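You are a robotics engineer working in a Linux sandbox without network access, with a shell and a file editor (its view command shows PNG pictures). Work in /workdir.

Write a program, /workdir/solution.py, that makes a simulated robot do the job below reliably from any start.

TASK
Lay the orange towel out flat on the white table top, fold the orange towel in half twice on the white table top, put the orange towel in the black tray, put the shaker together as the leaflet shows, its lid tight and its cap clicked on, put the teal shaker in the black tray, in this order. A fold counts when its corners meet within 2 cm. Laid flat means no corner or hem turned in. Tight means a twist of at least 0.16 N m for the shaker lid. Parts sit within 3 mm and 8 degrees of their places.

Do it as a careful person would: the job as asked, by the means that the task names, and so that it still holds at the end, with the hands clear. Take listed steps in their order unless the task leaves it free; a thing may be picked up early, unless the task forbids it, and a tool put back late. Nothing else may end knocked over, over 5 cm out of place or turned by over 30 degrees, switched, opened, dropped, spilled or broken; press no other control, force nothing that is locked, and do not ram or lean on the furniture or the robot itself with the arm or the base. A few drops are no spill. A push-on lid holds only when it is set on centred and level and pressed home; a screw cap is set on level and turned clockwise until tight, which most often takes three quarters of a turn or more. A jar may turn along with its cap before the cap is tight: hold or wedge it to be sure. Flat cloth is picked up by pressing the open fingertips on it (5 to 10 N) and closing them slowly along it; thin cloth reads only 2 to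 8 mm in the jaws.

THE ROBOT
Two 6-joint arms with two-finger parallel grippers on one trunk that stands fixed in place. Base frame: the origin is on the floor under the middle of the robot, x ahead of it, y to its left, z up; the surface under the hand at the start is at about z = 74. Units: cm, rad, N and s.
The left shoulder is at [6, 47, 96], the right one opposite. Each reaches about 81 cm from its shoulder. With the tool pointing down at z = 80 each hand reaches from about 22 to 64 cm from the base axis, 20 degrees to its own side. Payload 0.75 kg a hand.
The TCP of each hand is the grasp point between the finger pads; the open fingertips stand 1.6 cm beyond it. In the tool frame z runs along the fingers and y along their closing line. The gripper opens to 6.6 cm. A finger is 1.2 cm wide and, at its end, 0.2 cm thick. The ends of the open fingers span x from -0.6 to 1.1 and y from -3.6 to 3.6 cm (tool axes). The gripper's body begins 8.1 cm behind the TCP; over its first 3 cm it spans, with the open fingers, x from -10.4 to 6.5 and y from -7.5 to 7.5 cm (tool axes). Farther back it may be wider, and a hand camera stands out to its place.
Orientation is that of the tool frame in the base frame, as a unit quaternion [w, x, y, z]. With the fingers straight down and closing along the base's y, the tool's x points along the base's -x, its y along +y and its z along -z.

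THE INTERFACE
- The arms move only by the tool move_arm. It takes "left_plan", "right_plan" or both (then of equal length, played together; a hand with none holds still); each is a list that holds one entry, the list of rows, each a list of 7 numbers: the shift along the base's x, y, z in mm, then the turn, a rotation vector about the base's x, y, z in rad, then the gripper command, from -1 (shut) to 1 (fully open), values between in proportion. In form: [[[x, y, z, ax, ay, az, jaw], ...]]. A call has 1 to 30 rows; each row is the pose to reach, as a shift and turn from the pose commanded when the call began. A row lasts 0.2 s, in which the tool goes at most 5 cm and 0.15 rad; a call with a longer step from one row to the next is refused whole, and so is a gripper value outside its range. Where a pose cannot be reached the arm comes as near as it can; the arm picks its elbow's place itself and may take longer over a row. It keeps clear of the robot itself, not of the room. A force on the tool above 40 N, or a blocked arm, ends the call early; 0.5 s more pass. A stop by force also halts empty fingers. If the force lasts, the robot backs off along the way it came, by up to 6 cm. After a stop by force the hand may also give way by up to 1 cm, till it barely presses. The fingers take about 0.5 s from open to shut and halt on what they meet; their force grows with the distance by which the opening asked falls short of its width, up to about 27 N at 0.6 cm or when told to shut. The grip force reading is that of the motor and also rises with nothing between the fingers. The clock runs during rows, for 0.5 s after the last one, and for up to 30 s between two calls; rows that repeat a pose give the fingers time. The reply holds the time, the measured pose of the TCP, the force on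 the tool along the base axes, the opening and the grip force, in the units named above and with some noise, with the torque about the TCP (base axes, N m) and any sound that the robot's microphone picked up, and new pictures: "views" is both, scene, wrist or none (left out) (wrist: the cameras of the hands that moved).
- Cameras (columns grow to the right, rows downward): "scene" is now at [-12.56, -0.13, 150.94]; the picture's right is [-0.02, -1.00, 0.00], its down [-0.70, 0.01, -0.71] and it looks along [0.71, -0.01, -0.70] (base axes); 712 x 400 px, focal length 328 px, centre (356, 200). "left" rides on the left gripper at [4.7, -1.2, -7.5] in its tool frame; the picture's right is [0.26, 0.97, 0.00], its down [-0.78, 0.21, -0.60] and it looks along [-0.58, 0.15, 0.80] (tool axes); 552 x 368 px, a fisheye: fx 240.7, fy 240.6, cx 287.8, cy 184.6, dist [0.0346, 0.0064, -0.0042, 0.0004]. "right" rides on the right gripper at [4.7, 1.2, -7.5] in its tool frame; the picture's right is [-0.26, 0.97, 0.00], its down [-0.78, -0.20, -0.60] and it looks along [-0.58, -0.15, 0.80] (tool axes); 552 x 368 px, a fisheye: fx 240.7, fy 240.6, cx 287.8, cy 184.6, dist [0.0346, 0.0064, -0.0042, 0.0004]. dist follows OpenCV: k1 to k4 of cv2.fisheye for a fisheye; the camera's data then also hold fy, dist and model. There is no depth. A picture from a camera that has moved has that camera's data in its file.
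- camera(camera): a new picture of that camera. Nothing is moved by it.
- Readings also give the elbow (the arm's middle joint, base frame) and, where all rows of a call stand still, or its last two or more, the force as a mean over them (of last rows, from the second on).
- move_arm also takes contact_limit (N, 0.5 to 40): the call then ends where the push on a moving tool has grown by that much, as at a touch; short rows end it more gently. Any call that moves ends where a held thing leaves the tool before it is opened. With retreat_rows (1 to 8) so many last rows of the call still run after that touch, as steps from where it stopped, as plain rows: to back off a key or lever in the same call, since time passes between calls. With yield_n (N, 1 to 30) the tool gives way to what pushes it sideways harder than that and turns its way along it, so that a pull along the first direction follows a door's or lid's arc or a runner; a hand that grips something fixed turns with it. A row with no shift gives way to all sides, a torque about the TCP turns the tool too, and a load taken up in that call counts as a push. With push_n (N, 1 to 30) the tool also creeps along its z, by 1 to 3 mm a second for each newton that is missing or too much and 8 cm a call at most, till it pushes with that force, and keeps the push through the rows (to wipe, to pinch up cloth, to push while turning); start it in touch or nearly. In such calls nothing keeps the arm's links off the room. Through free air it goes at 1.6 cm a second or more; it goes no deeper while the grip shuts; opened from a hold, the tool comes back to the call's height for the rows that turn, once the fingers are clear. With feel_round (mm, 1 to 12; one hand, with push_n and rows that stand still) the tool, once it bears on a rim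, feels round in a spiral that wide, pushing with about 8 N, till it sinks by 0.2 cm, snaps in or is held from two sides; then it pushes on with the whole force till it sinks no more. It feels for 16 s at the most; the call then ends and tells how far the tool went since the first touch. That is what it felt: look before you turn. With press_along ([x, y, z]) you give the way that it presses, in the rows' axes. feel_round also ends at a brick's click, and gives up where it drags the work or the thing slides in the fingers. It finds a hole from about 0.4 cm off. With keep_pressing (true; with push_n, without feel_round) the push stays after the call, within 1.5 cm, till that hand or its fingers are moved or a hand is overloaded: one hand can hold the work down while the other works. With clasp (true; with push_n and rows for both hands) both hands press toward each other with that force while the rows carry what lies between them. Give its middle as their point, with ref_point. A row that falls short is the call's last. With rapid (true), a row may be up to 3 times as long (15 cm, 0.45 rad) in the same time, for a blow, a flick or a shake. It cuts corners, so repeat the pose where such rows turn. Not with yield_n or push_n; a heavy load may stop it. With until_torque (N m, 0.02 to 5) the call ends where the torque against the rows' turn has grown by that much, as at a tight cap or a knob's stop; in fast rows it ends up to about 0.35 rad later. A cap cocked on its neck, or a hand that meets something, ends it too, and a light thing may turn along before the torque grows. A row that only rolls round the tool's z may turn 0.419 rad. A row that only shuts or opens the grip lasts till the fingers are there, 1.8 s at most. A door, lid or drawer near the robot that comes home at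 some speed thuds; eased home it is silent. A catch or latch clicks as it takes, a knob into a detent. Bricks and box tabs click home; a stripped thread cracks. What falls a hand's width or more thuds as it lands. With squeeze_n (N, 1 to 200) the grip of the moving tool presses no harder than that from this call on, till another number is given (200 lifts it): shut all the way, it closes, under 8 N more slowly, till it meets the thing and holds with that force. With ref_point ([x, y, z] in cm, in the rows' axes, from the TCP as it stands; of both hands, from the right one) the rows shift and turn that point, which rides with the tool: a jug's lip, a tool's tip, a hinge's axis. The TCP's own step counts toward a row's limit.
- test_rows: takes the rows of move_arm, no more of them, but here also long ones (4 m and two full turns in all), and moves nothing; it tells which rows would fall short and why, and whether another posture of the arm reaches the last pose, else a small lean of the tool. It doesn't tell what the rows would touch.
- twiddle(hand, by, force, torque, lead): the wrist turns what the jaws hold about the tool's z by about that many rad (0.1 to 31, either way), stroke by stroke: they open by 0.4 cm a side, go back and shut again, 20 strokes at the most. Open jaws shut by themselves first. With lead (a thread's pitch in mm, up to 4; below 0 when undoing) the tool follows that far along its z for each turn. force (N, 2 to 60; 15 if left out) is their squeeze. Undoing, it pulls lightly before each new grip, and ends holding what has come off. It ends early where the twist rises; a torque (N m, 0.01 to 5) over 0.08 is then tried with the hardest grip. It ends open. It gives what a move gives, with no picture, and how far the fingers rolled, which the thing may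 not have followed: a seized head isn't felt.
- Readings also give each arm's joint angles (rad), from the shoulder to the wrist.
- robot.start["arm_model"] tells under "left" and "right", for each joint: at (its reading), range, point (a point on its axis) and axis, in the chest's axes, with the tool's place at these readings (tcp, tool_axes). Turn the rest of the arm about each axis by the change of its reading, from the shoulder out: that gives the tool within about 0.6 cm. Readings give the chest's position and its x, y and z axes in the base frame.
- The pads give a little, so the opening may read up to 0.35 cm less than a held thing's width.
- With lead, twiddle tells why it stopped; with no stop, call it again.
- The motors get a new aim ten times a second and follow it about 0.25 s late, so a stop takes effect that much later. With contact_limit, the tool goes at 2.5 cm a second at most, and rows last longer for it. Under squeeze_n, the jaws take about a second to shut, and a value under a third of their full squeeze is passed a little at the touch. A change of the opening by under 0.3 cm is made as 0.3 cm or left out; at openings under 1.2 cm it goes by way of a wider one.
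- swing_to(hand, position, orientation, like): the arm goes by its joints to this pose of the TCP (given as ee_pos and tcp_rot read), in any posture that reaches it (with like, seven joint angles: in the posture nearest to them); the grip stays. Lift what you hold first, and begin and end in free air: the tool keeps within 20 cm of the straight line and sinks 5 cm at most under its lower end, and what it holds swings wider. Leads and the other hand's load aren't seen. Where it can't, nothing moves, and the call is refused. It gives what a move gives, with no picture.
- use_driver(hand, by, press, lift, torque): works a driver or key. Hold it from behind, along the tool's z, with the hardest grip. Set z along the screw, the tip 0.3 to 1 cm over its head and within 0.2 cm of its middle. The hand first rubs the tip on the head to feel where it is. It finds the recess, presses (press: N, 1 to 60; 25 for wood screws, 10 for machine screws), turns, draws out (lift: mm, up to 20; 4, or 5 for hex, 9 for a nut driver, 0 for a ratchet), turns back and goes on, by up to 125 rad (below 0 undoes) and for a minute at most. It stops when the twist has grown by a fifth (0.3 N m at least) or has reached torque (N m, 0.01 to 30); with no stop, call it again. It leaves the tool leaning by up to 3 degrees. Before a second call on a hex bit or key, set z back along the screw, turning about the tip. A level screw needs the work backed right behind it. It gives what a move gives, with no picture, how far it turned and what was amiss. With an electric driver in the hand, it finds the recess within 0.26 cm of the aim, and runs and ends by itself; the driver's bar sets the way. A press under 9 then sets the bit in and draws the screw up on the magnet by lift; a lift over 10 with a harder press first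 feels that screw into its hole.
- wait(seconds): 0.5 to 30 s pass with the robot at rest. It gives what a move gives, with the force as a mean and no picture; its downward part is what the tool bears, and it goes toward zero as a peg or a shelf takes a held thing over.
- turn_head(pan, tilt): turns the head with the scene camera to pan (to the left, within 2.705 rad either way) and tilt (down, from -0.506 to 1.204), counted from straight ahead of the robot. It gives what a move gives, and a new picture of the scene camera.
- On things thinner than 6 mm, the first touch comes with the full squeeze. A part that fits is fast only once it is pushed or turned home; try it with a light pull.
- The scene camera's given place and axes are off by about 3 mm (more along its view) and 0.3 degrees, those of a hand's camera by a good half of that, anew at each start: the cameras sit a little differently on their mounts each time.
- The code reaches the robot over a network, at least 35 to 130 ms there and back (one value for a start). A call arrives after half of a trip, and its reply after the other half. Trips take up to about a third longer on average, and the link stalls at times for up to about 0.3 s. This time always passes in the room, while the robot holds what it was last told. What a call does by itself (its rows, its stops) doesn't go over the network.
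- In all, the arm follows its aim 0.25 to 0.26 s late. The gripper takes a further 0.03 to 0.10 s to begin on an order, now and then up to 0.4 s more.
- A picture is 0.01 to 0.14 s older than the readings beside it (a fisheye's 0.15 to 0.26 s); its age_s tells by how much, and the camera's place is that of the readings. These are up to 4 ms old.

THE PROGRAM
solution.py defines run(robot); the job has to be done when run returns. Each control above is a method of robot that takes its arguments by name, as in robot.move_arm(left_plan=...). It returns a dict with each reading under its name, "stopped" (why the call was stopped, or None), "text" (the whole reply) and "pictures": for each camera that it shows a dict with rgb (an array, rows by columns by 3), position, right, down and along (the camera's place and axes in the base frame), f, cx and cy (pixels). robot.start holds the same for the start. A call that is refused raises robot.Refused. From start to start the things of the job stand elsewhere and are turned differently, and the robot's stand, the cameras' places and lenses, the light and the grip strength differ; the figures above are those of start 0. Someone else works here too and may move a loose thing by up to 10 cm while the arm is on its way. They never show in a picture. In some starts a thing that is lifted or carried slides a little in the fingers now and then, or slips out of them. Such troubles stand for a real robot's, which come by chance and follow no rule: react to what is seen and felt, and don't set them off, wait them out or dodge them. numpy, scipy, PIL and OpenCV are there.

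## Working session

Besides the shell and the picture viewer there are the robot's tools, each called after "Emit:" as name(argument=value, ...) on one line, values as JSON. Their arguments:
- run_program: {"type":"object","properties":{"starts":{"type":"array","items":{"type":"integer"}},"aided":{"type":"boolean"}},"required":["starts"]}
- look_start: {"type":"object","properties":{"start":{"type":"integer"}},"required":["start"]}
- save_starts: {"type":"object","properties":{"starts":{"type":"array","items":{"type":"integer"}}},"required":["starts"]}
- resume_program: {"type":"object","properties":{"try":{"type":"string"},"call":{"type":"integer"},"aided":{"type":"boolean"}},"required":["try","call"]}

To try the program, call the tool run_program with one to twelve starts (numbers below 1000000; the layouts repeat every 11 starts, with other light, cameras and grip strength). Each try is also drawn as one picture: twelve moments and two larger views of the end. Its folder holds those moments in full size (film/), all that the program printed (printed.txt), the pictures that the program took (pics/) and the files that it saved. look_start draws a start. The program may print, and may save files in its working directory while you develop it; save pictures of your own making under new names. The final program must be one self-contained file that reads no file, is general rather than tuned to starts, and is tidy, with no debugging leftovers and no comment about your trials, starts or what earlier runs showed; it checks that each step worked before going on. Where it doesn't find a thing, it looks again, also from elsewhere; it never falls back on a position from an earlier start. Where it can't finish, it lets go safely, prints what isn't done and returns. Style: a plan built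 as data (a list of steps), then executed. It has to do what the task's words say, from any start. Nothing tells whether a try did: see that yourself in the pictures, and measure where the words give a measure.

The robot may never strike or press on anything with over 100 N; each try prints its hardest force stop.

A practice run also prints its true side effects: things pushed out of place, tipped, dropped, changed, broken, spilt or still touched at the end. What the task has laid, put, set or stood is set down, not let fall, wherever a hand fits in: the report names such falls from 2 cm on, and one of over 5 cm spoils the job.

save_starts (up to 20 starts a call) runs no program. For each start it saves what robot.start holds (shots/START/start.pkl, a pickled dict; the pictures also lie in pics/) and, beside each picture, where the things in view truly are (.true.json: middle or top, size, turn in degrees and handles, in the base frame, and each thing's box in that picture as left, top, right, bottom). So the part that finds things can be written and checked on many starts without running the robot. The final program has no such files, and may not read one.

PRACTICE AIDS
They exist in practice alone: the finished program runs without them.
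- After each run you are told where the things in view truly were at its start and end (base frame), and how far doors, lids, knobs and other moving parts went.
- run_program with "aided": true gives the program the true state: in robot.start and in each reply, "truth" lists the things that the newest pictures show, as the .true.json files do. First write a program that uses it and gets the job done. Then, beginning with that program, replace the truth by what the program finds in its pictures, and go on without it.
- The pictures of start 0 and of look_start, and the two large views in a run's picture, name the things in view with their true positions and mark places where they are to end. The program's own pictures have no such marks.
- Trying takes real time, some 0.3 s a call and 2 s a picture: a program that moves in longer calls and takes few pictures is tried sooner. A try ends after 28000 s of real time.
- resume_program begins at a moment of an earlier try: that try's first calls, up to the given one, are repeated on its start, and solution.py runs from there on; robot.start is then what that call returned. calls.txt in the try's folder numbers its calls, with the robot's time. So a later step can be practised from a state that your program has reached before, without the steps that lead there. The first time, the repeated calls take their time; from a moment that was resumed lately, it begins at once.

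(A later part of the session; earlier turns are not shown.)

```bash
cd /workdir; cat src/a_core.py src/b_rig.py
```

```text
"""Spread, fold and stow a towel, then build a shaker and stow it, with two arms.

Units are cm, N and degrees (joints: rad) in the robot's base frame. The job is the
list PLAN at the end of this file; run() executes it step by step.
"""
import collections
import functools
import itertools

import cv2
import numpy as np
from scipy import ndimage
from scipy.optimize import least_squares
from scipy.spatial.transform import Rotation

UP = np.array([0.0, 0.0, 1.0])
FINGERS_DOWN = np.diag([-1.0, 1.0, -1.0])
TIP = 1.6                 # the fingertips stand this far beyond the TCP
PAD = 0.25                # the middle of the pads lies this far along the tool's x
TIPS = np.array([PAD, 0.0, TIP])
FULL_OPENING = 6.6


class Trouble(Exception):
    """A step cannot be finished."""


# ---------------------------------------------------------------- geometry

def unit(v):
    v = np.asarray(v, float)
    return v / np.maximum(np.linalg.norm(v, axis=-1, keepdims=True), 1e-12)


def norm(v):
    return float(np.linalg.norm(v))


def expm(rotvec):
    return cv2.Rodrigues(np.asarray(rotvec, float))[0]


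def logm(R):
    return cv2.Rodrigues(np.asarray(R, float))[0].ravel()


def turn(axis, degrees):
    return expm(unit(axis) * np.radians(degrees))


def heading(degrees):
    return np.array([np.cos(np.radians(degrees)), np.sin(np.radians(degrees)), 0.0])


def bearing(v):
    return float(np.degrees(np.arctan2(v[1], v[0])))


def wrap(degrees, period=360.0):
    return (degrees + period / 2) % period - period / 2


def at(point, z):
    return np.array([point[0], point[1], z], float)


def tool(yaw=0.0, lean=0.0, toward=None):
    """Fingers down, hand camera looking along `yaw`, fingertips leant toward a bearing."""
    side = heading((yaw if toward is None else toward) - 90)
    return turn(side, lean) @ turn(UP, yaw) @ FINGERS_DOWN


# ---------------------------------------------------------------- cameras

class View:
    """A picture together with the pose and the lens of its camera."""

    def __init__(self, picture, position=None, axes=None, hand=None):
        self.picture, self.hand, self.labels = picture, hand, None
        self.rgb = np.ascontiguousarray(picture["rgb"], np.uint8)
        self.p = np.array(picture["position"], float) if position is None else position
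        self.R = camera_axes(picture) if axes is None else axes
        self.focal = np.array([picture["f"], picture.get("fy", picture["f"])], float)
        self.centre = np.array([picture["cx"], picture["cy"]], float) - 0.5
        self.fisheye = picture.get("model") == "fisheye"
        self.dist = np.array(picture["dist"], float) if self.fisheye else None

    def _bend(self, angle):
        return angle * np.polyval(np.r_[self.dist[::-1], 1.0], angle ** 2)

    def project(self, points):
        q = (np.asarray(points, float) - self.p) @ self.R
        if not self.fisheye:
            return q[..., :2] / np.maximum(q[..., 2:], 1e-6) * self.focal + self.centre
        r = np.maximum(np.hypot(q[..., 0], q[..., 1]), 1e-9)
        scale = self._bend(np.minimum(np.arctan2(r, q[..., 2]), 1.7)) / r
        return q[..., :2] * scale[..., None] * self.focal + self.centre

    def own_rays(self, pixels):
        xy = (np.asarray(pixels, float) - self.centre) / self.focal
        if not self.fisheye:
            return unit(np.concatenate([xy, np.ones_like(xy[..., :1])], -1))
        r = np.maximum(np.linalg.norm(xy, axis=-1, keepdims=True), 1e-9)
        angles = np.linspace(0, 1.6, 400)
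        angle = np.interp(r, self._bend(angles), angles)
        return np.concatenate([xy / r * np.sin(angle), np.cos(angle)], -1)

    def rays(self, pixels):
        return self.own_rays(pixels) @ self.R.T

    def on_level(self, pixels, z):
        """Where the rays through these pixels meet the level plane at height z."""
        d = self.rays(pixels)
        return self.p + d * ((z - self.p[2]) / np.minimum(d[..., 2:], -1e-3))

    def sample(self, image, pixels):
        grid = np.asarray(pixels, np.float32).reshape(-1, pixels.shape[-2], 2)
        out = cv2.remap(image, grid, None, cv2.INTER_LINEAR, borderMode=cv2.BORDER_CONSTANT)
        return out.reshape(pixels.shape[:-1] + image.shape[2:])


def camera_axes(picture):
    axes = np.array([picture["right"], picture["down"], picture["along"]], float).T
    return Rotation.from_matrix(axes).as_matrix()


# ---------------------------------------------------------------- arms

class Kinematics:
    """The arm as its motors read it."""

    def __init__(self, model, chest):
        self.used = [i for i, a in enumerate(model["axis"]) if norm(a) > 0.5]
        self.zero = np.array(model["at"])[self.used]
        self.points = np.array(model["point"])[self.used] + chest
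        self.axes = unit(np.array(model["axis"])[self.used])
        self.tcp = np.array(model["tcp"]) + chest
        self.R = Rotation.from_matrix(np.array(model["tool_axes"]).T).as_matrix()
        self.low, self.high = (np.array(model["range"])[self.used] + [0.02, -0.02]).T
        self.low[2] = 0.48        # the elbow stays short of stretched
        self.shoulder = self.points[1]

    def forward(self, q):
        R, t, axes, points = np.eye(3), np.zeros(3), [], []
        for axis, point, angle in zip(self.axes, self.points, q - self.zero):
            axes.append(R @ axis)
            points.append(R @ point + t)
            Q = expm(axis * angle)
            t, R = t + R @ (point - Q @ point), R @ Q
        p, axes = R @ self.tcp + t, np.array(axes)
        return p, R @ self.R, np.vstack([np.cross(axes, p - np.array(points)).T, axes.T])

    def inverse(self, p, R, q, offsets):
        """Joint angles near q that give this pose, or None."""
        for _ in range(50):
            p1, R1, J = self.forward(q + offsets)
            miss = np.r_[p - p1, 20 * logm(R @ R1.T)]
            if norm(miss) < 0.005:
                return q
            J[3:] *= 20
            step = J.T @ np.linalg.solve(J @ J.T + 0.5 * np.eye(6), miss)
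            before, q = q, np.clip(q + step * min(1, 0.3 / max(abs(step).max(), 1e-9)), self.low, self.high)
            if norm(q - before) < 0.001 * min(norm(miss), 1):
                break
        return q if norm(miss) < 0.1 else None

    def levers(self, q):
        """How far the hand's weight hangs out from each joint, in m."""
        _, R, J = self.forward(q)
        return (J[:3] + np.cross(J[3:].T, -12 * R[:, 2] - 2 * R[:, 0]).T)[2] / 100


class Arm:
    """One arm: its readings, its calibration and the friction in its joints."""

    BAND = np.array([4.0, 12.0, 8.5, 2.0, 2.4, 4.5]) * 1e-3    # dead band of each joint
    SAG = np.array([0.0, 42.0, 35.0, 0.0, 0.0, 0.0]) * 1e-3    # droop per metre of lever
    WEIGHT = 18.0                                              # the load that this droop stands for

    def __init__(self, side, start):
        self.side = side
        self.sign = 1.0 if side == "left" else -1.0
        self.kin = Kinematics(start["arm_model"][side], np.array(start["chest position"]))
        self.offsets, self.shift = np.zeros(6), np.zeros(3)
        self.read(start)
        self.aim = self.q + self.sag(self.q)
        self.jaw = 1.0
        picture = start["pictures"][side]
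        p, R = self.pose()
        self.camera_p, self.camera_R = R.T @ (picture["position"] - p), R.T @ camera_axes(picture)

    def read(self, reply):
        self.q = np.array(reply[self.side + "_joint angles"])[self.kin.used]
        self.opening = reply[self.side + "_opening"]

    def sag(self, q):
        return self.SAG * self.kin.levers(q)

    def pose(self, q=None):
        p, R, _ = self.kin.forward((self.q if q is None else q) + self.offsets)
        return p + self.shift, R

    @property
    def p(self):
        return self.pose()[0]

    @property
    def R(self):
        return self.pose()[1]

    def solve(self, p, R, q=None):
        if q is None:
            away = p - self.kin.shoulder
            q = np.array([-self.sign * np.arctan2(away[1], away[0]), 0.3, 1.3, 0.0, 1.3, 0.0])
            R0 = self.kin.forward(q)[1]
            q[5] = self.kin.forward(q)[2][3:, 5] @ logm(R @ R0.T)
        return self.kin.inverse(p - self.shift, R, q, self.offsets)

    def outward(self, p):
        return bearing(p[:2] - self.kin.shoulder[:2])

    def reaches(self, p, R, spare=1.0):
        """Whether the arm gets there with this much to spare, clear of the trunk and without a straight wrist."""
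        p = np.asarray(p, float)
        beyond = spare * unit(p - self.kin.shoulder)
        q = self.solve(p + beyond, R)
        if q is None or abs(q[4]) < 0.22:
            return False
        read_p, read_R, _ = self.kin.forward(q)
        wrist = read_p - beyond - 8.4 * read_R[:, 2]
        return wrist[0] > 25.2 or wrist[2] > 93.5

    def reaching(self, point, R):
        """The pose that has the fingertips at this point: these axes, or leant less or outward as the reach asks."""
        lean, axis = np.degrees(np.arccos(np.clip(-R[2, 2], -1, 1))), np.cross(UP, R[:, 2])
        upright, outward = turn(axis, lean) @ R, heading(self.outward(point) - 90)
        for leant in itertools.chain((turn(axis, less) @ R for less in np.arange(0, lean, 3)),
                                     (turn(outward, more) @ upright for more in range(0, 91, 3))):
            if self.reaches(point - leant @ TIPS, leant):
                return point - leant @ TIPS, leant
        raise Trouble(f"the {self.side} hand cannot reach {np.round(point)}")

    def touching(self, point, yaw=None, lean=0.0, toward=0.0):
        """The pose that has the fingertips at this point, leant toward a bearing as far as the reach allows."""
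        return self.reaching(point, tool(self.outward(point) if yaw is None else yaw, lean, toward))

    @property
    def tips(self):
        return self.p + self.R @ TIPS

    @property
    def holding(self):
        return self.jaw < -0.9 and self.opening > 0.1

    def bearing_down(self, force):
        """The joint command that makes the tool press straight down from where it is."""
        return self.q + self.sag(self.q) - self.SAG * self.kin.forward(self.q)[2][2] / 100 * force / self.WEIGHT

    def view(self, picture, q=None):
        p, R = self.pose(q)
        opening = self.opening if q is None else FULL_OPENING
        return View(picture, p + R @ self.camera_p, R @ self.camera_R, (p, R, opening))

    def route(self, poses):
        """From here through these poses: in straight lines, or by the joints where the arm cannot follow those."""
        route, q = [self.pose()], self.q
        for p, R in poses:
            p, end = np.asarray(p, float), q
            for pose in glide([route[-1], (p, R)], 12):
                end = None if end is None else self.solve(*pose, end)
            if end is None:
                end = next((way for way in (self.solve(p, R), self.solve(p, R, q)) if way is not None), None)
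                if end is None:
                    raise Trouble(f"the {self.side} hand cannot reach {np.round(p)}")
                route += [self.pose(q + share * (end - q)) for share in np.arange(1, 10) / 10]
            route.append((p, R))
            q = end
        return route

    def aims(self, path):
        """Joint commands that make the tool follow the path in spite of droop and friction."""
        q, rest = self.q, self.q
        slack = np.clip((self.aim - q - self.sag(q)) / self.BAND, -1, 1)
        aims = []
        for p, R, _ in path:
            q = self.solve(p, R, q)
            if q is None:
                raise Trouble(f"the {self.side} hand cannot reach {np.round(p)}")
            moves = abs(q - rest) > 0.0008
            slack, rest = np.where(moves, np.sign(q - rest), slack), np.where(moves, q, rest)
            aims.append(rest + self.sag(rest) + self.BAND * slack)
        return aims

    def rows(self, aims, jaws):
        p0, R0, _ = self.kin.forward(self.aim)
        poses = [self.kin.forward(aim) for aim in aims]
        return [[float(v) for v in np.r_[10 * (p - p0), logm(R @ R0.T), jaw]]
                for (p, R, _), jaw in zip(poses, jaws)]

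    def loosen(self):
        """In free air the command lies within the dead band of the reading."""
        rest = self.q + self.sag(self.q)
        self.aim = rest + np.clip(self.aim - rest, -self.BAND, self.BAND)


def jaw_for(opening):
    return float(np.clip(2 * opening / FULL_OPENING - 1, -1, 1))


def rows_needed(poses, speed):
    length = sum(norm(b[0] - a[0]) for a, b in zip(poses, poses[1:]))
    angle = sum(norm(logm(b[1] @ a[1].T)) for a, b in zip(poses, poses[1:]))
    return int(np.ceil(1.25 * max(length / (0.2 * speed), angle / 0.1, 0.7)))


def glide(poses, count):
    """`count` poses along the polyline through these, easing in and out."""
    spans = [max(norm(b[0] - a[0]), 25 * norm(logm(b[1] @ a[1].T)), 1e-6)
             for a, b in zip(poses, poses[1:])]
    marks = np.r_[0, np.cumsum(spans)] / sum(spans)
    t = (np.arange(count) + 0.5) / count
    pace = np.minimum(1, np.minimum(t, 1 - t) / 0.18 + 0.05)
    out = []
    for s in np.cumsum(pace) / pace.sum():
        k = min(np.searchsorted(marks, s) - 1, len(spans) - 1)
        u = (s - marks[k]) / (marks[k + 1] - marks[k])
        (p0, R0), (p1, R1) = poses[k], poses[k + 1]
        out.append((p0 + u * (p1 - p0), expm(u * logm(R1 @ R0.T)) @ R0))
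    return out


class Rig:
    """The robot, moved in calibrated coordinates."""

    def __init__(self, robot):
        self.robot = robot
        self.left, self.right = Arm("left", robot.start), Arm("right", robot.start)
        self.arms = (self.left, self.right)
        self.scene_shift, self.scene_turn = np.zeros(3), np.eye(3)
        self.reply = robot.start
        self.heard = ""

    def other(self, arm):
        return self.right if arm is self.left else self.left

    def call(self, name, **arguments):
        try:
            self.reply = getattr(self.robot, name)(**arguments)
        except self.robot.Refused as refusal:
            raise Trouble(f"{name} was refused: {refusal}")
        for arm in self.arms:
            arm.read(self.reply)
        self.heard += str(self.reply.get("heard") or "")
        return self.reply

    def send(self, commands, free=True, **options):
        """Play joint commands, {arm: (aims, jaws)}; tell whether all rows ran."""
        count = max(len(aims) for aims, _ in commands.values())
        for first in range(0, count, 30):
            steps = range(first, min(first + 30, count))
            parts = {arm: ([aims[min(k, len(aims) - 1)] for k in steps],
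                           [jaws[min(k, len(jaws) - 1)] for k in steps])
                     for arm, (aims, jaws) in commands.items()}
            plans = {arm.side + "_plan": [arm.rows(*part)] for arm, part in parts.items()}
            reply = self.call("move_arm", **plans, **options)
            stopped = reply["stopped"] or "robot's body" in reply["text"]
            for arm, (aims, jaws) in parts.items():
                arm.aim = arm.q + arm.sag(arm.q) if stopped else aims[-1]
                arm.jaw = jaws[-1]
            if stopped:
                return False
        for arm in commands:
            if free:
                arm.loosen()
        return True

    def follow(self, routes, speed=12.0, opening=None, hold=1, free=True, **options):
        """Move the hands together, each through its list of (position, axes)."""
        routes = {arm: arm.route(poses) for arm, poses in routes.items()}
        count = max(rows_needed(poses, speed) for poses in routes.values())
        for _ in range(4):
            commands = {}
            for arm, poses in routes.items():
                jaw = arm.jaw if opening is None else jaw_for(opening)
                path = [(p, R, jaw) for p, R in glide(poses, count)]
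                path += path[-1:] * hold
                commands[arm] = (arm.aims(path), [jaw] * len(path))
            if all(self.steps_fit(arm, aims) for arm, (aims, _) in commands.items()):
                break
            count = int(count * 1.4) + 1
        return self.send(commands, free, **options)

    @staticmethod
    def steps_fit(arm, aims):
        poses = [arm.kin.forward(aim) for aim in [arm.aim] + aims]
        return all(norm(b[0] - a[0]) < 4.8 and norm(logm(b[1] @ a[1].T)) < 0.145
                   for a, b in zip(poses, poses[1:]))

    def move(self, arm, p=None, R=None, **options):
        pose = (arm.p if p is None else p, arm.R if R is None else R)
        return self.follow({arm: [pose]}, **options)

    def settle(self, arm, p, R, within=0.08, **options):
        """Move there and correct until the readings agree."""
        for _ in range(4):
            if not self.move(arm, p, R, **options):
                return False
            if norm(arm.p - p) < within and norm(logm(arm.R @ R.T)) < 0.012:
                break
        return True

    def creep(self, arm, p, R):
        """A short, exact step: each joint keeps the lead that it needed on the step before."""
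        goal = arm.solve(p, R, arm.q)
        if goal is None:
            raise Trouble(f"the {arm.side} hand cannot reach {np.round(p)}")
        lack, lead = goal - arm.q, arm.aim - arm.q - arm.sag(arm.q)
        way = np.sign(lack) * (abs(lack) > 0.0007)
        lead = np.where(way == 0, 0.7 * lead, way * np.clip(way * lead, 0.7 * arm.BAND, 1.4 * arm.BAND))
        return self.steer(arm, goal + arm.sag(goal) + lead, 2 + int(2 * norm(p - arm.p)))

    def sink(self, arm, p, R, lag=0.45):
        """Creep straight down to a pose; tell whether nothing held the hand up."""
        for z in np.linspace(arm.p[2], p[2], 2 + int(abs(arm.p[2] - p[2]) / 0.7))[1:]:
            if not self.creep(arm, at(p, z), R) or arm.p[2] > z + lag:
                return False
        if norm(arm.p - p) > 0.15:
            self.creep(arm, p, R)
        return norm(arm.p - p) < 0.35

    def swing(self, arm, p, R):
        """Go there by the joints, which may take the wrist through its straight position."""
        q = arm.solve(p, R)
        if q is None:
            raise Trouble(f"the {arm.side} hand cannot reach {np.round(p)}")
        aim, like = q + arm.sag(q), np.zeros(7)
        like[arm.kin.used] = aim
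        p, R, _ = arm.kin.forward(aim)
        self.call("swing_to", hand=arm.side, position=p.tolist(), like=like.tolist(),
                  orientation=np.roll(Rotation.from_matrix(R).as_quat(), 1).tolist())
        arm.aim = aim
        arm.loosen()

    def steer(self, arm, aim, rows, **options):
        """Change the joint command evenly, over so many rows."""
        aims = list(np.linspace(arm.aim, aim, rows + 1)[1:]) + [aim]
        return self.send({arm: (aims, [arm.jaw] * len(aims))}, free=False, **options)

    def grip(self, arms, opening, rows=1, **options):
        """Change only the opening, over so many rows."""
        commands = {}
        for arm in arms:
            jaws = np.linspace(arm.jaw, jaw_for(opening), rows + 1)[1:]
            commands[arm] = ([arm.aim] * (rows + 2), list(jaws))
        return self.send(commands, free=False, **options)

    def picture(self, camera):
        return self.robot.camera(camera=camera)["pictures"][camera]

    def look(self, arm):
        return arm.view(self.picture(arm.side))

    def scene(self, picture=None):
        picture = picture or self.picture("scene")
        return View(picture, picture["position"] + self.scene_shift,
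                    self.scene_turn @ camera_axes(picture))


# ---------------------------------------------------------------- calibration

TABLE = 74.0              # the calibrated frame is tied to the table top by touch


def features(view):
    grey = cv2.cvtColor(view.rgb, cv2.COLOR_RGB2GRAY)
    dark = (grey < 0.3 * np.percentile(grey, 90)).astype(np.uint8)
    robot_body = cv2.morphologyEx(dark, cv2.MORPH_OPEN, np.ones((21 if view.fisheye else 13,) * 2))
    sift = cv2.SIFT_create(contrastThreshold=0.015)
    points, codes = sift.detectAndCompute(grey, 1 - cv2.dilate(robot_body, np.ones((9, 9))))
    if len(points) < 2:
        return np.zeros((0, 3)), np.zeros((0, 128))
    pixels = np.array([point.pt for point in points]) - 0.25
    return view.own_rays(pixels), np.sqrt(codes / codes.sum(1, keepdims=True))


def match_views(views):
    """Pairs of rays, in camera axes, that two pictures have to the same spot."""
    found = [features(view) for view in views]
    pairs = []
    for i, j in itertools.combinations(range(len(views)), 2):
        (rays_i, codes_i), (rays_j, codes_j) = found[i], found[j]
        if min(len(rays_i), len(rays_j)) < 2:
            continue
        a, b = rays_i @ views[i].R.T, rays_j @ views[j].R.T
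        spots = views[i].p + a * (TABLE + 3 - views[i].p[2]) / np.minimum(a[:, 2:], -0.05)
        near = unit(spots - views[j].p) @ b.T > np.cos(np.radians(22))
        likeness = np.where(near, codes_i @ codes_j.T, 0)
        best = likeness.argmax(1)
        second, first = np.sqrt(np.maximum(2 - 2 * np.sort(likeness, 1)[:, -2:], 0)).T
        mutual = likeness.argmax(0)[best] == np.arange(len(a))
        for k in np.nonzero(mutual & (first < 0.75 * second) & (first < 0.49))[0]:
            pairs.append((i, j, rays_i[k], rays_j[best[k]]))
    return [np.array(column) for column in zip(*pairs)]


def fingertips(arm, pictures):
    """The sharp corners of the open fingers: (place in the tool frame, pixel)."""
    light = np.max([p["rgb"].mean(2) / np.percentile(p["rgb"], 90) for p in pictures], 0).astype(np.float32)
    view = View(pictures[0], arm.camera_p, arm.camera_R)
    steps = np.arange(-13, 13, 0.2)
    for side in (-1, 1):
        corner = np.array([0.83, side * 3.35, TIP])
        guess = view.project(corner)
        way = unit(guess - view.project(corner + [-0.6, side * 0.15, -0.8]))
        grid = guess + np.stack(np.meshgrid(steps, steps), -1)
        patch = view.sample(light, grid)
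        dark = grid[patch < np.percentile(patch, [3, 80]).mean()]
        yield corner, dark[dark @ way > (dark @ way).max() - 0.5].mean(0)


class Calibration:
    """Joint offsets and camera mounts, from what the cameras see in common and from touches."""

    HAND = np.r_[np.radians([1.5, 1, 1, 3, 3, 3]), [0.3] * 3, np.radians([0.2] * 3), [0.12] * 3]
    SPREAD = np.r_[HAND, HAND, np.radians([0.3] * 3), [0.3] * 3]

    def __init__(self, rig, shots, scene_picture):
        self.rig, self.shots, self.scene_picture = rig, shots, scene_picture
        self.mounts = [(arm.camera_p, arm.camera_R) for arm in rig.arms]
        self.touches = []
        self.tips = []
        for arm in rig.arms:
            own = [picture for owner, _, picture in shots if owner is arm]
            self.tips += [(arm, own[0], corner, pixel) for corner, pixel in fingertips(arm, own)]
        self.x = np.zeros(len(self.SPREAD))
        self.pairs = match_views(self.views())
        if not self.pairs:
            raise Trouble("the cameras see nothing in common")

    def views(self):
        return [arm.view(picture, q) for arm, q, picture in self.shots] + [self.rig.scene(self.scene_picture)]

    def adopt(self, x):
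        x = x * self.SPREAD
        for arm, (p, R), own in zip(self.rig.arms, self.mounts, x[:30].reshape(2, 15)):
            arm.offsets, arm.shift = own[:6], own[6:9]
            arm.camera_R, arm.camera_p = expm(own[9:12]) @ R, p + own[12:]
        self.rig.scene_turn, self.rig.scene_shift = expm(x[30:33]), x[33:]

    def misses(self, x):
        """By how many pixels each pair of rays fails to meet."""
        self.adopt(x)
        views = self.views()
        places, axes = np.array([v.p for v in views]), np.array([v.R for v in views])
        i, j, a, b = self.pairs
        a, b = np.einsum("nij,nj->ni", axes[i], a), np.einsum("nij,nj->ni", axes[j], b)
        base = unit(places[j] - places[i])
        na, nb = np.cross(base, a), np.cross(base, b)
        return 240 * (na * b).sum(1) / np.sqrt((na ** 2).sum(1) + (nb ** 2).sum(1) + 1e-9)

    def fit(self, scales):
        def residuals(x):
            seen = self.misses(x) * weights
            felt = [(lowest_tip(*arm.pose(q), 0.0) - TABLE) / 0.03 for arm, q in self.touches]
            tips = [View(picture, arm.camera_p, arm.camera_R).project(corner) - pixel
                    for arm, picture, corner, pixel in self.tips]
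            return np.r_[seen, felt, np.ravel(tips) / 0.6, x]

        for scale in scales:
            weights = 1 / (1 + (self.misses(self.x) / scale) ** 2) / max(scale, 1.5)
            self.x = least_squares(residuals, self.x, max_nfev=3).x
        good = abs(self.misses(self.x)) < 1.2
        owners = np.array([arm.side for arm, _, _ in self.shots] + ["scene"])
        return {side: int((good & ((owners[self.pairs[0]] == side) | (owners[self.pairs[1]] == side))).sum())
                for side in ("left", "right", "scene")}


def lowest_tip(p, R, opening):
    """The height of the lowest corner of the fingertips."""
    return p[2] + TIP * R[2, 2] + min(0.83 * R[2, 0], -0.3 * R[2, 0]) - (opening / 2 + 0.2) * abs(R[2, 1])
```

```bash
cd /workdir; cat src/d_bench.py src/e_parts.py src/i_plan.py
```

```text
# ---------------------------------------------------------------- the bench

# (position, camera bearing, lean, bearing of the lean) from which the hands look the table over
OUTLOOKS = {
    "left": [((33, 30, 102), 0, 0, 0), ((42, 45, 98), -60, 10, -60), ((30, 38, 104), -20, 22, 0),
             ((50, 45, 100), -85, 12, -130), ((48, 24, 99), 20, 18, -40), ((30, 20, 98), 15, 15, 100),
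             ((38, 14, 99), 55, 12, -45), ((42, 12, 100), -20, 30, -45)],
    "right": [((33, -28, 102), 20, 8, 20), ((45, -35, 98), 60, 20, 80), ((30, -35, 100), -40, 10, -10),
              ((48, -22, 97), 30, 20, 30), ((52, -15, 98), 85, 20, 40), ((40, -5, 98), 45, 30, 55),
              ((30, -8, 96), 20, 15, 100), ((38, -10, 95), 70, 10, 20)]}
TOWEL = (44.6, 29.4)
TRAY_FLOOR = 0.4
HIGH = 97.0               # at this height a hand passes over everything on the table
BODY = np.array([(x, y, z) for x in (-10.4, -6, -2, 2, 6.5) for y in (-7.5, -3.7, 0, 3.7, 7.5)
                 for z in (-8.1, -12.0, -17.0)])


def hand_points(p, R, opening):
    fingers = [(PAD + x * half, side * (opening / 2 + y * depth), z)
               for z, half, depth in ((TIP, 0.6, 0.3), (0.0, 0.8, 0.9), (-2.0, 1.2, 1.9), (-5.0, 2.0, 3.6))
               for side in (-1, 1) for x in (-1, 1) for y in (0, 1)]
    return p + np.vstack([fingers, BODY]) @ R.T


class Bench:
    """What is known about the things on the table, and moves that keep clear of them."""

    def __init__(self, rig):
        self.rig = rig
        self.grid = Grid((15, 70), (-70, 50), 0.25)
        self.places = {}          # part: its foot, while it stands free on the table
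        self.eye = None           # the bearing of the ring's eye there
        self.inset = None         # for each cell, how far it lies inside the white top
        self.tray = None          # middle, bearing of the long axis, length, width

    # -- looking

    def park(self, *arms):
        routes = {}
        for arm in arms or [arm for arm in self.rig.arms if not arm.holding]:
            home = np.array([25.0, 55.0 * arm.sign, 104.0])
            if norm(arm.p - home) > 2:
                self.rise(arm)
                if arm.q[4] < 0:
                    self.rig.swing(arm, arm.p, tool(arm.outward(arm.p), 35))
                routes[arm] = [(home, tool())]
        if routes and not self.rig.follow(routes, speed=20):
            self.rig.follow(routes, speed=10)

    def tour(self, arm, outlooks):
        shots = []
        for p, *orientation in outlooks:
            self.rig.move(arm, p, tool(*orientation), speed=18, hold=2)
            shots.append((arm, arm.q, self.rig.picture(arm.side)))
        self.park(arm)
        return shots

    def look_around(self):
        self.park()
        shots = self.tour(self.rig.left, [OUTLOOKS["left"][k] for k in (0, 4, 7, 5)])
        return [arm.view(picture, q) for arm, q, picture in shots] + [self.rig.scene()]

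    def map_table(self, scene):
        labels = labelled(scene)
        white = largest(cv2.morphologyEx((self.grid.seen(scene, labels == WHITE) > 0.5).astype(np.uint8),
                                         cv2.MORPH_OPEN, disc(6)))
        top = cv2.fillConvexPoly(np.zeros(white.shape, np.uint8), cv2.convexHull(cv2.findNonZero(
            white.astype(np.uint8))), 1)
        top = cv2.erode(top, disc(3))         # the camera also sees the top's edges
        self.inset = ndimage.distance_transform_edt(top) * self.grid.step
        self.find_tray(scene)

    def find_tray(self, scene):
        grid = Grid((self.grid.points[..., 0][self.inset > 0].min() + 1, 90), (-75, 50), 0.25)
        light = scene.rgb.max(2)
        white = np.percentile(self.grid.seen(scene, light)[self.inset > 0], 70)
        dark = (light < 0.5 * white) & (np.ptp(scene.rgb, axis=2) < 0.2 * white)
        dark = ndimage.binary_fill_holes(grid.seen(scene, dark, TABLE + 2.0) > 0.5)
        cells = largest(cv2.morphologyEx(dark.astype(np.uint8), cv2.MORPH_OPEN, disc(12)))
        if cells.sum() * grid.step ** 2 < 400:
            raise Trouble("the tray is not to be seen")
        a, b, c, _ = grid.place(cv2.boxPoints(cv2.minAreaRect(cv2.findNonZero(cells.astype(np.uint8)))))
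        length, width = sorted([b - a, c - b], key=norm, reverse=True)
        self.tray = ((a + c) / 2, wrap(bearing(length), 180), norm(length), norm(width))

    def follow_tray(self, scene):
        """Fit the tray to the white round it, of which the arm may hide a part."""
        middle, along, length, width = self.tray
        grid = Grid.around(middle, 34, 0.5)
        white = grid.seen(scene, labelled(scene) == WHITE, TABLE + 2.0)
        near = np.linalg.norm(grid.points - middle, axis=-1) < 12
        cells = Grid.around(np.zeros(2), 23, 0.5).points[1:, 1:]
        fits = []
        for angle in along + np.arange(-30, 31, 2):
            own = abs(cells @ turn(UP, angle))
            off = np.maximum(own[..., 0] - length / 2, own[..., 1] - width / 2)
            score = cv2.filter2D(white, -1, (abs(off - 1) < 1) - 2.0 * (off < -0.3))
            score = np.where(near, score - 2 * np.linalg.norm(grid.points - middle, axis=-1), -np.inf)
            best = np.unravel_index(np.argmax(score), score.shape)
            fits.append((score[best] - 0.5 * abs(angle - along), grid.points[best], angle))
        self.tray = (*max(fits, key=lambda f: f[0])[1:], length, width)

    def find_parts(self, views, parts):
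        """Note where these parts stand; tell whether all were found."""
        for part in parts:
            self.places.pop(part, None)
            self.note(part, views, self.grid)
        return all(part in self.places for part in parts)

    def spot_again(self, part, view):
        """Where a view shows the part now, near where it was; None if it does not show it."""
        return self.note(part, [view], Grid.around(self.places[part], 13, 0.25))

    def note(self, part, views, grid):
        foot = part.find(views, grid, self.at_hand(grid.points))
        if foot is not None:
            self.places[part] = foot
            if part is RING:
                self.eye = ring_eye(max(views, key=lambda view: part.clearness(view, foot)), foot)
        return foot

    # -- free room

    def inset_at(self, points):
        return self.grid.value(self.inset, points)

    def at_hand(self, points):
        """Whether these points lie on the bare table, within the left hand's reach."""
        reach = np.linalg.norm((points - self.rig.left.kin.shoulder)[..., :2], axis=-1)
        return (self.inset_at(points) > 0) & (self.off_tray(points) > -1) & (reach < 68)

    def off_tray(self, points):
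        middle, along, length, width = self.tray
        own = abs((points - middle) @ turn(UP, along))
        return np.maximum(own[..., 0] - length / 2, own[..., 1] - width / 2)

    def zone(self):
        """The near right corner of the stretch of table on which the towel is laid out."""
        points = self.grid.points
        near = points[..., 0][self.inset > 0].min() + 4.0
        tray = points[(self.off_tray(points) < 0) & (points[..., 0] < near + TOWEL[1] + 2)]
        return np.array([near, max(tray[:, 1].max() + 3.0, -0.5 * TOWEL[0] - 3), TABLE])

    def off_zone(self, points):
        low = self.zone()
        return np.maximum(low - points, points - low - [TOWEL[1], TOWEL[0], 0.0])[..., :2].max(-1)

    def room(self, points, but=()):
        """How far each point is from the nearest part."""
        room = np.full(points.shape[:-1], 99.0)
        for part, foot in self.places.items():
            if part not in but:
                beside = np.linalg.norm((points - foot)[..., :2], axis=-1) - part.extent
                room = np.minimum(room, np.maximum(beside, points[..., 2] - foot[2] - part.height))
        return room

    def hand_room(self, p, R, opening, but=()):
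        return self.room(hand_points(p, R, opening), but).min()

    # -- moving

    def rise(self, arm, height=HIGH, **options):
        """Straight up, leaning or drawing in as far as the arm's reach asks."""
        if arm.p[2] > height - 1:
            return True
        inward = -heading(arm.outward(arm.p))
        for back in range(0, 30, 2):
            p = at(arm.p, height) + back * inward
            if arm.solve(p, arm.R, arm.q) is not None:
                break
        first = at(arm.p, min(arm.p[2] + 4, height))
        route = [(first, arm.R)] if arm.solve(first, arm.R, arm.q) is not None else []
        return (self.rig.follow({arm: route + [(p, arm.R)]}, **options)
                or self.rig.follow({arm: [(arm.p + [2.0, 0.0, 3.0], arm.R), (p, arm.R)]}, speed=8))

    def go(self, arm, p, R, opening=None):
        """Take the empty hand to a pose, over the top if the direct way is not clear."""
        poses = glide([arm.pose(), (p, R)], 20)
        if (min(self.hand_room(*pose, FULL_OPENING) for pose in poses) > 1.5
                and min(arm.p[2], p[2]) > TABLE + 7):
            return self.rig.move(arm, p, R, speed=16, opening=opening)
        self.rise(arm, speed=16)
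        inward = -heading(arm.outward(p))
        above = next((q for q in (at(p, max(p[2], HIGH)) + back * inward for back in range(0, 30, 2))
                      if arm.reaches(q, R, 0.3)), p)
        return self.rig.follow({arm: [(above, R), (p, R)]}, speed=16, opening=opening)


def calibrate(job):
    rig, bench = job.rig, job.bench
    rig.follow({arm: [((25, 55 * arm.sign, 104), tool())] for arm in rig.arms}, speed=18, opening=FULL_OPENING)
    scene = rig.call("turn_head", pan=0.0, tilt=0.8)["pictures"]["scene"]
    shots = [shot for arm in rig.arms for shot in bench.tour(arm, OUTLOOKS[arm.side])]
    calibration = Calibration(rig, shots, scene)
    calibration.fit((12, 6, 3, 1.5, 0.8, 0.8))
    views = calibration.views()
    bench.map_table(views[-1])
    bench.find_parts(views, PARTS)
    bare = bench.grid.seen(views[-1], labelled(views[-1]) == WHITE) > 0.5
    spots = bench.grid.points[ndimage.distance_transform_edt(bare & (bench.inset > 0)) * bench.grid.step > 4.5]
    for arm, wanted in ((rig.left, (33, 2)), (rig.right, (45, -18)), (rig.right, (32, -8))):
        for spot in sorted(spots[::7], key=lambda s: norm(s[:2] - wanted)):
            R = tool(arm.outward(spot))
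            if bench.hand_room(at(spot, TABLE + 2), R, FULL_OPENING) > 2.5 and arm.reaches(spot, R):
                bench.go(arm, at(spot, TABLE + 5), R, opening=0)
                for z in TABLE + np.arange(2.8, -0.5, -0.7):
                    rig.move(arm, at(spot, z), R, speed=3, free=False)
                    if arm.p[2] > z + 0.45:
                        calibration.touches.append((arm, arm.q))
                        break
                rig.move(arm, at(spot, TABLE + 8), R, opening=FULL_OPENING)
                break
        if arm is rig.left:
            bench.park(arm)
    bench.park()
    agreeing = calibration.fit((0.8, 0.8))
    if min(agreeing.values()) < 20:
        raise Trouble("the cameras do not agree")
    views = calibration.views()
    bench.map_table(views[-1])
    bench.find_parts(views, PARTS)


# ---------------------------------------------------------------- picking and placing parts

def grip_pose(part, foot, R):
    """Where the TCP is when the fingertips hold the part standing at `foot`."""
    across = 0.0 if part is LID else PAD          # the lid is to turn about the tool's own axis
    middle = foot + (part.tips + 0.4) * UP - R @ [across, 0.0, TIP - 0.4]
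    return middle + max(0.0, foot[2] + part.tips - lowest_tip(middle, R, 0.0)) * UP


def gape(part):
    return min(part.width + (1.6 if part is STRAINER else 2.4), FULL_OPENING)


def grip_axes(bench, part, foot):
    """The most upright tool that reaches the part and leaves the hand room, or None."""
    arm = bench.rig.left
    outward = arm.outward(foot)
    yaws = outward + np.arange(-80, 81, 10)
    if part is RING:              # the fingers close on it clear of its eye
        yaws = bench.eye + np.r_[np.arange(-40, 41, 10), np.arange(140, 221, 10)]
    options = []
    for lean in range(0, 34, 3):
        for yaw in yaws:
            R = tool(yaw, lean, outward)
            p = grip_pose(part, foot, R)
            if abs(wrap(yaw - outward)) < (100 if lean == 0 or part is RING else 25) and all(
                    arm.reaches(p + up * UP, R, 0.6) for up in (0, 6)):
                room = min(bench.hand_room(p + up * UP, R, FULL_OPENING, but=(part,)) for up in (0, 4))
                if room > 0.7:
                    options.append((min(room, 2.0) - 0.004 * abs(wrap(yaw - outward)), R))
        if options:
            return max(options, key=lambda option: option[0])[1]
    return None


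def holds(arm, part):
    return part.width - 0.7 < arm.opening < part.width + 0.4


def approach(bench, part):
    """Bring the open hand just over the part, following it if it has moved; give the grip pose."""
    rig, arm = bench.rig, bench.rig.left
    foot, stage, R = bench.places[part], 0, None
    for _ in range(8):
        if stage < 2:
            R = grip_axes(bench, part, foot)
        if R is None:
            raise Trouble(f"the hand cannot get at the {part.name}")
        p = grip_pose(part, foot, R)
        over = (part.height - part.tips + (3.5 if stage == 0 else 0.7)) * UP
        if stage == 0:
            bench.go(arm, p + over, R, opening=FULL_OPENING)
        else:
            rig.settle(arm, p + over, R, within=0.15)
        seen = bench.spot_again(part, rig.look(arm))
        if seen is None:
            return None
        shift, foot = norm(seen - foot), seen
        if stage and shift < 0.5:
            return grip_pose(part, foot, R), R
        stage = 0 if shift > 2.0 else stage + 1
    return None


def pick(job, part):
    """Take a part off the table with the left hand and lift it a little."""
    rig, bench, arm = job.rig, job.bench, job.rig.left
    for _ in range(5):
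        find_loose(job)
        if part not in bench.places:
            raise Trouble(f"the {part.name} is not to be found")
        pose = approach(bench, part)
        if pose is None:
            del bench.places[part]
            continue
        p, R = pose
        rig.move(arm, at(p, arm.p[2]), R, opening=gape(part))
        if rig.sink(arm, p, R):
            rig.grip([arm], 0.0, rows=3, squeeze_n=200)
            held = arm.R.T @ (bench.places[part] - arm.p), arm.R.T
            if holds(arm, part) and rig.move(arm, arm.p + 1.5 * UP, speed=5) and holds(arm, part):
                del bench.places[part]
                job.held = (part, *held)
                return
        rig.grip([arm], FULL_OPENING, rows=3)
        rig.move(arm, p + (part.height - part.tips + 4) * UP, R)
    raise Trouble(f"the {part.name} could not be picked up")


def carry(job, p, R, speed=10.0):
    """Take the held part to a pose of the hand, no higher than the things in between ask."""
    rig, bench, arm = job.rig, job.bench, job.rig.left
    part, foot, axes = job.held
    rim = foot + part.extent * Part.CIRCLE[::4] @ axes.T
    for height in np.arange(max(arm.p[2], p[2]), 112, 1.0):
        ends = [(at(arm.p, height), arm.R), (at(p, height), R)]
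        if all(min(bench.hand_room(*pose, part.width), bench.room(pose[0] + rim @ pose[1].T).min()) > 0.9
               for pose in glide(ends, 30)[1:-2]):
            break
    if not rig.follow({arm: ends + [(p, R)]}, speed=speed) or not holds(arm, part):
        raise Trouble(f"the {part.name} slipped from the fingers")


def put_down(job, spot, R):
    """Stand the held part on the table."""
    rig, bench, arm = job.rig, job.bench, job.rig.left
    part, foot, _ = job.held
    p = spot - R @ foot
    carry(job, p + 1.5 * UP, R)
    rig.move(arm, p - 0.25 * UP, R, speed=2, free=False)
    rig.grip([arm], gape(part), rows=4)
    job.held = None
    bench.places[part] = spot
    rig.move(arm, p + (part.height - part.tips + 1.0) * UP, R, speed=5)
    rig.move(arm, arm.p + 2.5 * UP, R, opening=FULL_OPENING)
    if bench.spot_again(part, rig.look(arm)) is None:
        del bench.places[part]


def turned_for(job, spot, wanted=0.0):
    """The held part's tool, turned about the upright so as to reach the spot with room, or None.

    It turns by `wanted` if it can.
    """
    bench, arm = job.bench, job.rig.left
    part, foot, _ = job.held
    swing = wrap(arm.outward(spot) - arm.outward(arm.p))
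    options = []
    for extra in range(-90, 91, 15):
        R = turn(UP, swing + extra) @ arm.R
        p = spot - R @ foot
        if -R[:, 0] @ heading(arm.outward(spot)) > -0.5 and all(arm.reaches(p + up * UP, R, 0.3) for up in (0, 7)):
            options.append((min(bench.hand_room(p, R, FULL_OPENING), 2.0) - 0.004 * abs(swing + extra - wanted), R))
    return max(options, key=lambda option: option[0], default=(0, None))[1]


def parking(bench, part, leaving=()):
    """Free spots beside the towel's stretch, the best first: the bottle's far out, the others' clear of the bottle."""
    points = bench.grid.points[bench.inset > part.extent + 1.2]
    reach = np.linalg.norm((points - bench.rig.left.kin.shoulder)[..., :2], axis=-1)
    room = bench.room(points, but=(part, *leaving)) - part.extent
    beside = bench.off_zone(points) - part.extent
    cost = 30 * np.maximum(3.0 - beside, 0) + 60 * np.maximum(1.0 - room, 0)
    if part is BOTTLE:
        cost += 3 * np.maximum(9.0 - beside, 0) + np.maximum(2.5 - room, 0) ** 2 - 0.1 * points[:, 0]
        cost += 1000 * (reach > 57.0)
    else:
        cost += np.maximum(4.0 - room, 0) ** 2 + 0.3 * np.maximum(6.0 - beside, 0) + 0.08 * abs(points[:, 0] - 31)
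        cost += 1000 * (reach > 55.0) + np.maximum(reach + part.extent - 50.0, 0)
        if BOTTLE in bench.places:
            cost += 10 * np.maximum(12.5 - np.linalg.norm(points - bench.places[BOTTLE], axis=-1), 0)
        if BOTTLE in in_the_way(bench, PARTS):
            kept = parking(bench, BOTTLE, in_the_way(bench, PARTS))[0]
            cost += 20 * np.maximum(part.extent + BOTTLE.radius + 1.5 - np.linalg.norm(points - kept, axis=-1), 0)
    return points[np.argsort(cost)]


def in_the_way(bench, parts, share=1.0):
    """Those of the parts that lack this share of the distance which they are to keep from the towel's stretch."""
    return [part for part, foot in bench.places.items()
            if part in parts and bench.off_zone(foot) < part.radius + share * (7.0 if part is BOTTLE else 2.3)]


def find_loose(job):
    """Look around until all loose parts are found."""
    for _ in range(3):
        missing = [part for part in job.loose() if part not in job.bench.places]
        if missing:
            job.bench.find_parts(job.bench.look_around(), missing)


def make_room(job, parts=PARTS):
    """Stand these parts clear of the stretch that the towel needs, the bottle as late as may be."""
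    bench, parts = job.bench, list(parts)
    find_loose(job)
    while in_the_way(bench, parts):
        part = min(in_the_way(bench, parts),
                   key=lambda p: (grip_axes(bench, p, bench.places[p]) is None, p is BOTTLE, -p.extent))
        parts.remove(part)
        pick(job, part)
        set_aside(job)
        find_loose(job)


def set_aside(job):
    for spot in parking(job.bench, job.held[0])[:3000:25]:
        R = turned_for(job, spot)
        if R is not None:
            return put_down(job, spot, R)
    raise Trouble(f"there is no place for the {job.held[0].name}")


# ---------------------------------------------------------------- the plan

class Job:
    """The robot, the bench, and how far the work has got."""

    def __init__(self, robot):
        self.rig = Rig(robot)
        self.bench = Bench(self.rig)
        self.twists = {}          # arm: how far its hand is turned against the corner that it holds
        self.relaid = 0           # how often in a row the towel was laid anew from a hem
        self.held = None          # the part in the left hand, its foot and its axes in the tool frame
        self.fitted = []
        self.mouth = None         # the bottle's mouth in the frame of the right hand, which holds it
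        self.eye = None           # the bearing that the ring's eye is to have
        self.empty = None         # how bright the empty bottle's floor looks
        self.screwed = 0.0        # how far the lid has been turned
        self.twist = 0.0          # the twist that it took in the end

    def loose(self):
        return [part for part in PARTS if part not in self.fitted]


def parts_found(job):
    find_loose(job)
    return all(part in job.bench.places for part in PARTS)


def has_room(job):
    return parts_found(job) and not in_the_way(job.bench, PARTS, 0.6)


def drop_part(job):
    """Stand the part that the left hand still holds on the table, and open that hand."""
    rig, arm = job.rig, job.rig.left
    if job.held and holds(arm, job.held[0]):
        set_aside(job)
    job.held = None
    rig.grip([arm], FULL_OPENING, rows=4)
    job.bench.rise(arm)


# A step is tried until its check holds, and `tidy` frees the hands after a try that broke off.
# If a failed try has also undone the step before, the work goes back to the step numbered `back`.
Step = collections.namedtuple("Step", "name do check tidy tries back", defaults=(4, None))


def fitting(part):
    return Step(f"put the {part.name} in its place", functools.partial(fit, part=part),
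                functools.partial(sits, part=part), drop_part)


PLAN = [
    Step("find the table, the tray and the parts", calibrate, parts_found, drop_part, 2),
    Step("clear a stretch of the table", make_room, has_room, drop_part, 12),
    Step("lay the towel out flat", spread, is_flat, drop_cloth, 20),
    Step("fold the towel lengthwise", fold_lengthwise, is_strip, drop_cloth, 8, back=1),
    Step("fold the towel crosswise", fold_crosswise, is_folded, drop_cloth, 6, back=1),
    Step("put the towel in the tray", stow_towel, towel_in_tray, drop_cloth, 4, back=1),
    Step("stand the bottle within reach of both hands", stand_bottle, at_site, drop_part),
    fitting(BALL),
    fitting(RING),
    fitting(STRAINER),
    fitting(LID),
    Step("screw the lid tight", screw_lid, lid_is_tight, drop_part, 3),
    fitting(CAP),
    Step("put the shaker in the tray", stow_shaker, shaker_in_tray, drop_shaker, 3),
]


def attempt(job, *actions):
    """Do these in turn; give what the last one tells, or None if one of them breaks off."""
    try:
        return [action(job) for action in actions][-1]
    except Trouble as trouble:
        print(f"trouble: {trouble}")
        return None


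def execute(job, plan, index=0):
    """Work through the plan; give the steps that are not done."""
    tried = collections.Counter()
    while index < len(plan) and tried[index] < plan[index].tries:
        step = plan[index]
        tried[index] += 1
        if attempt(job, step.do, step.check):
            print(f"done: {step.name}")
            index += 1
        else:
            attempt(job, step.tidy)
            if step.back is not None and not attempt(job, plan[index - 1].check):
                index = step.back
    return plan[index:]


def clear_hands(job):
    if has_bottle(job):
        release_bottle(job)
    job.bench.park(*job.rig.arms)


def run(robot):
    job = Job(robot)
    left_over = execute(job, PLAN)
    attempt(job, clear_hands)
    for step in left_over:
        print(f"not done: {step.name}")
```

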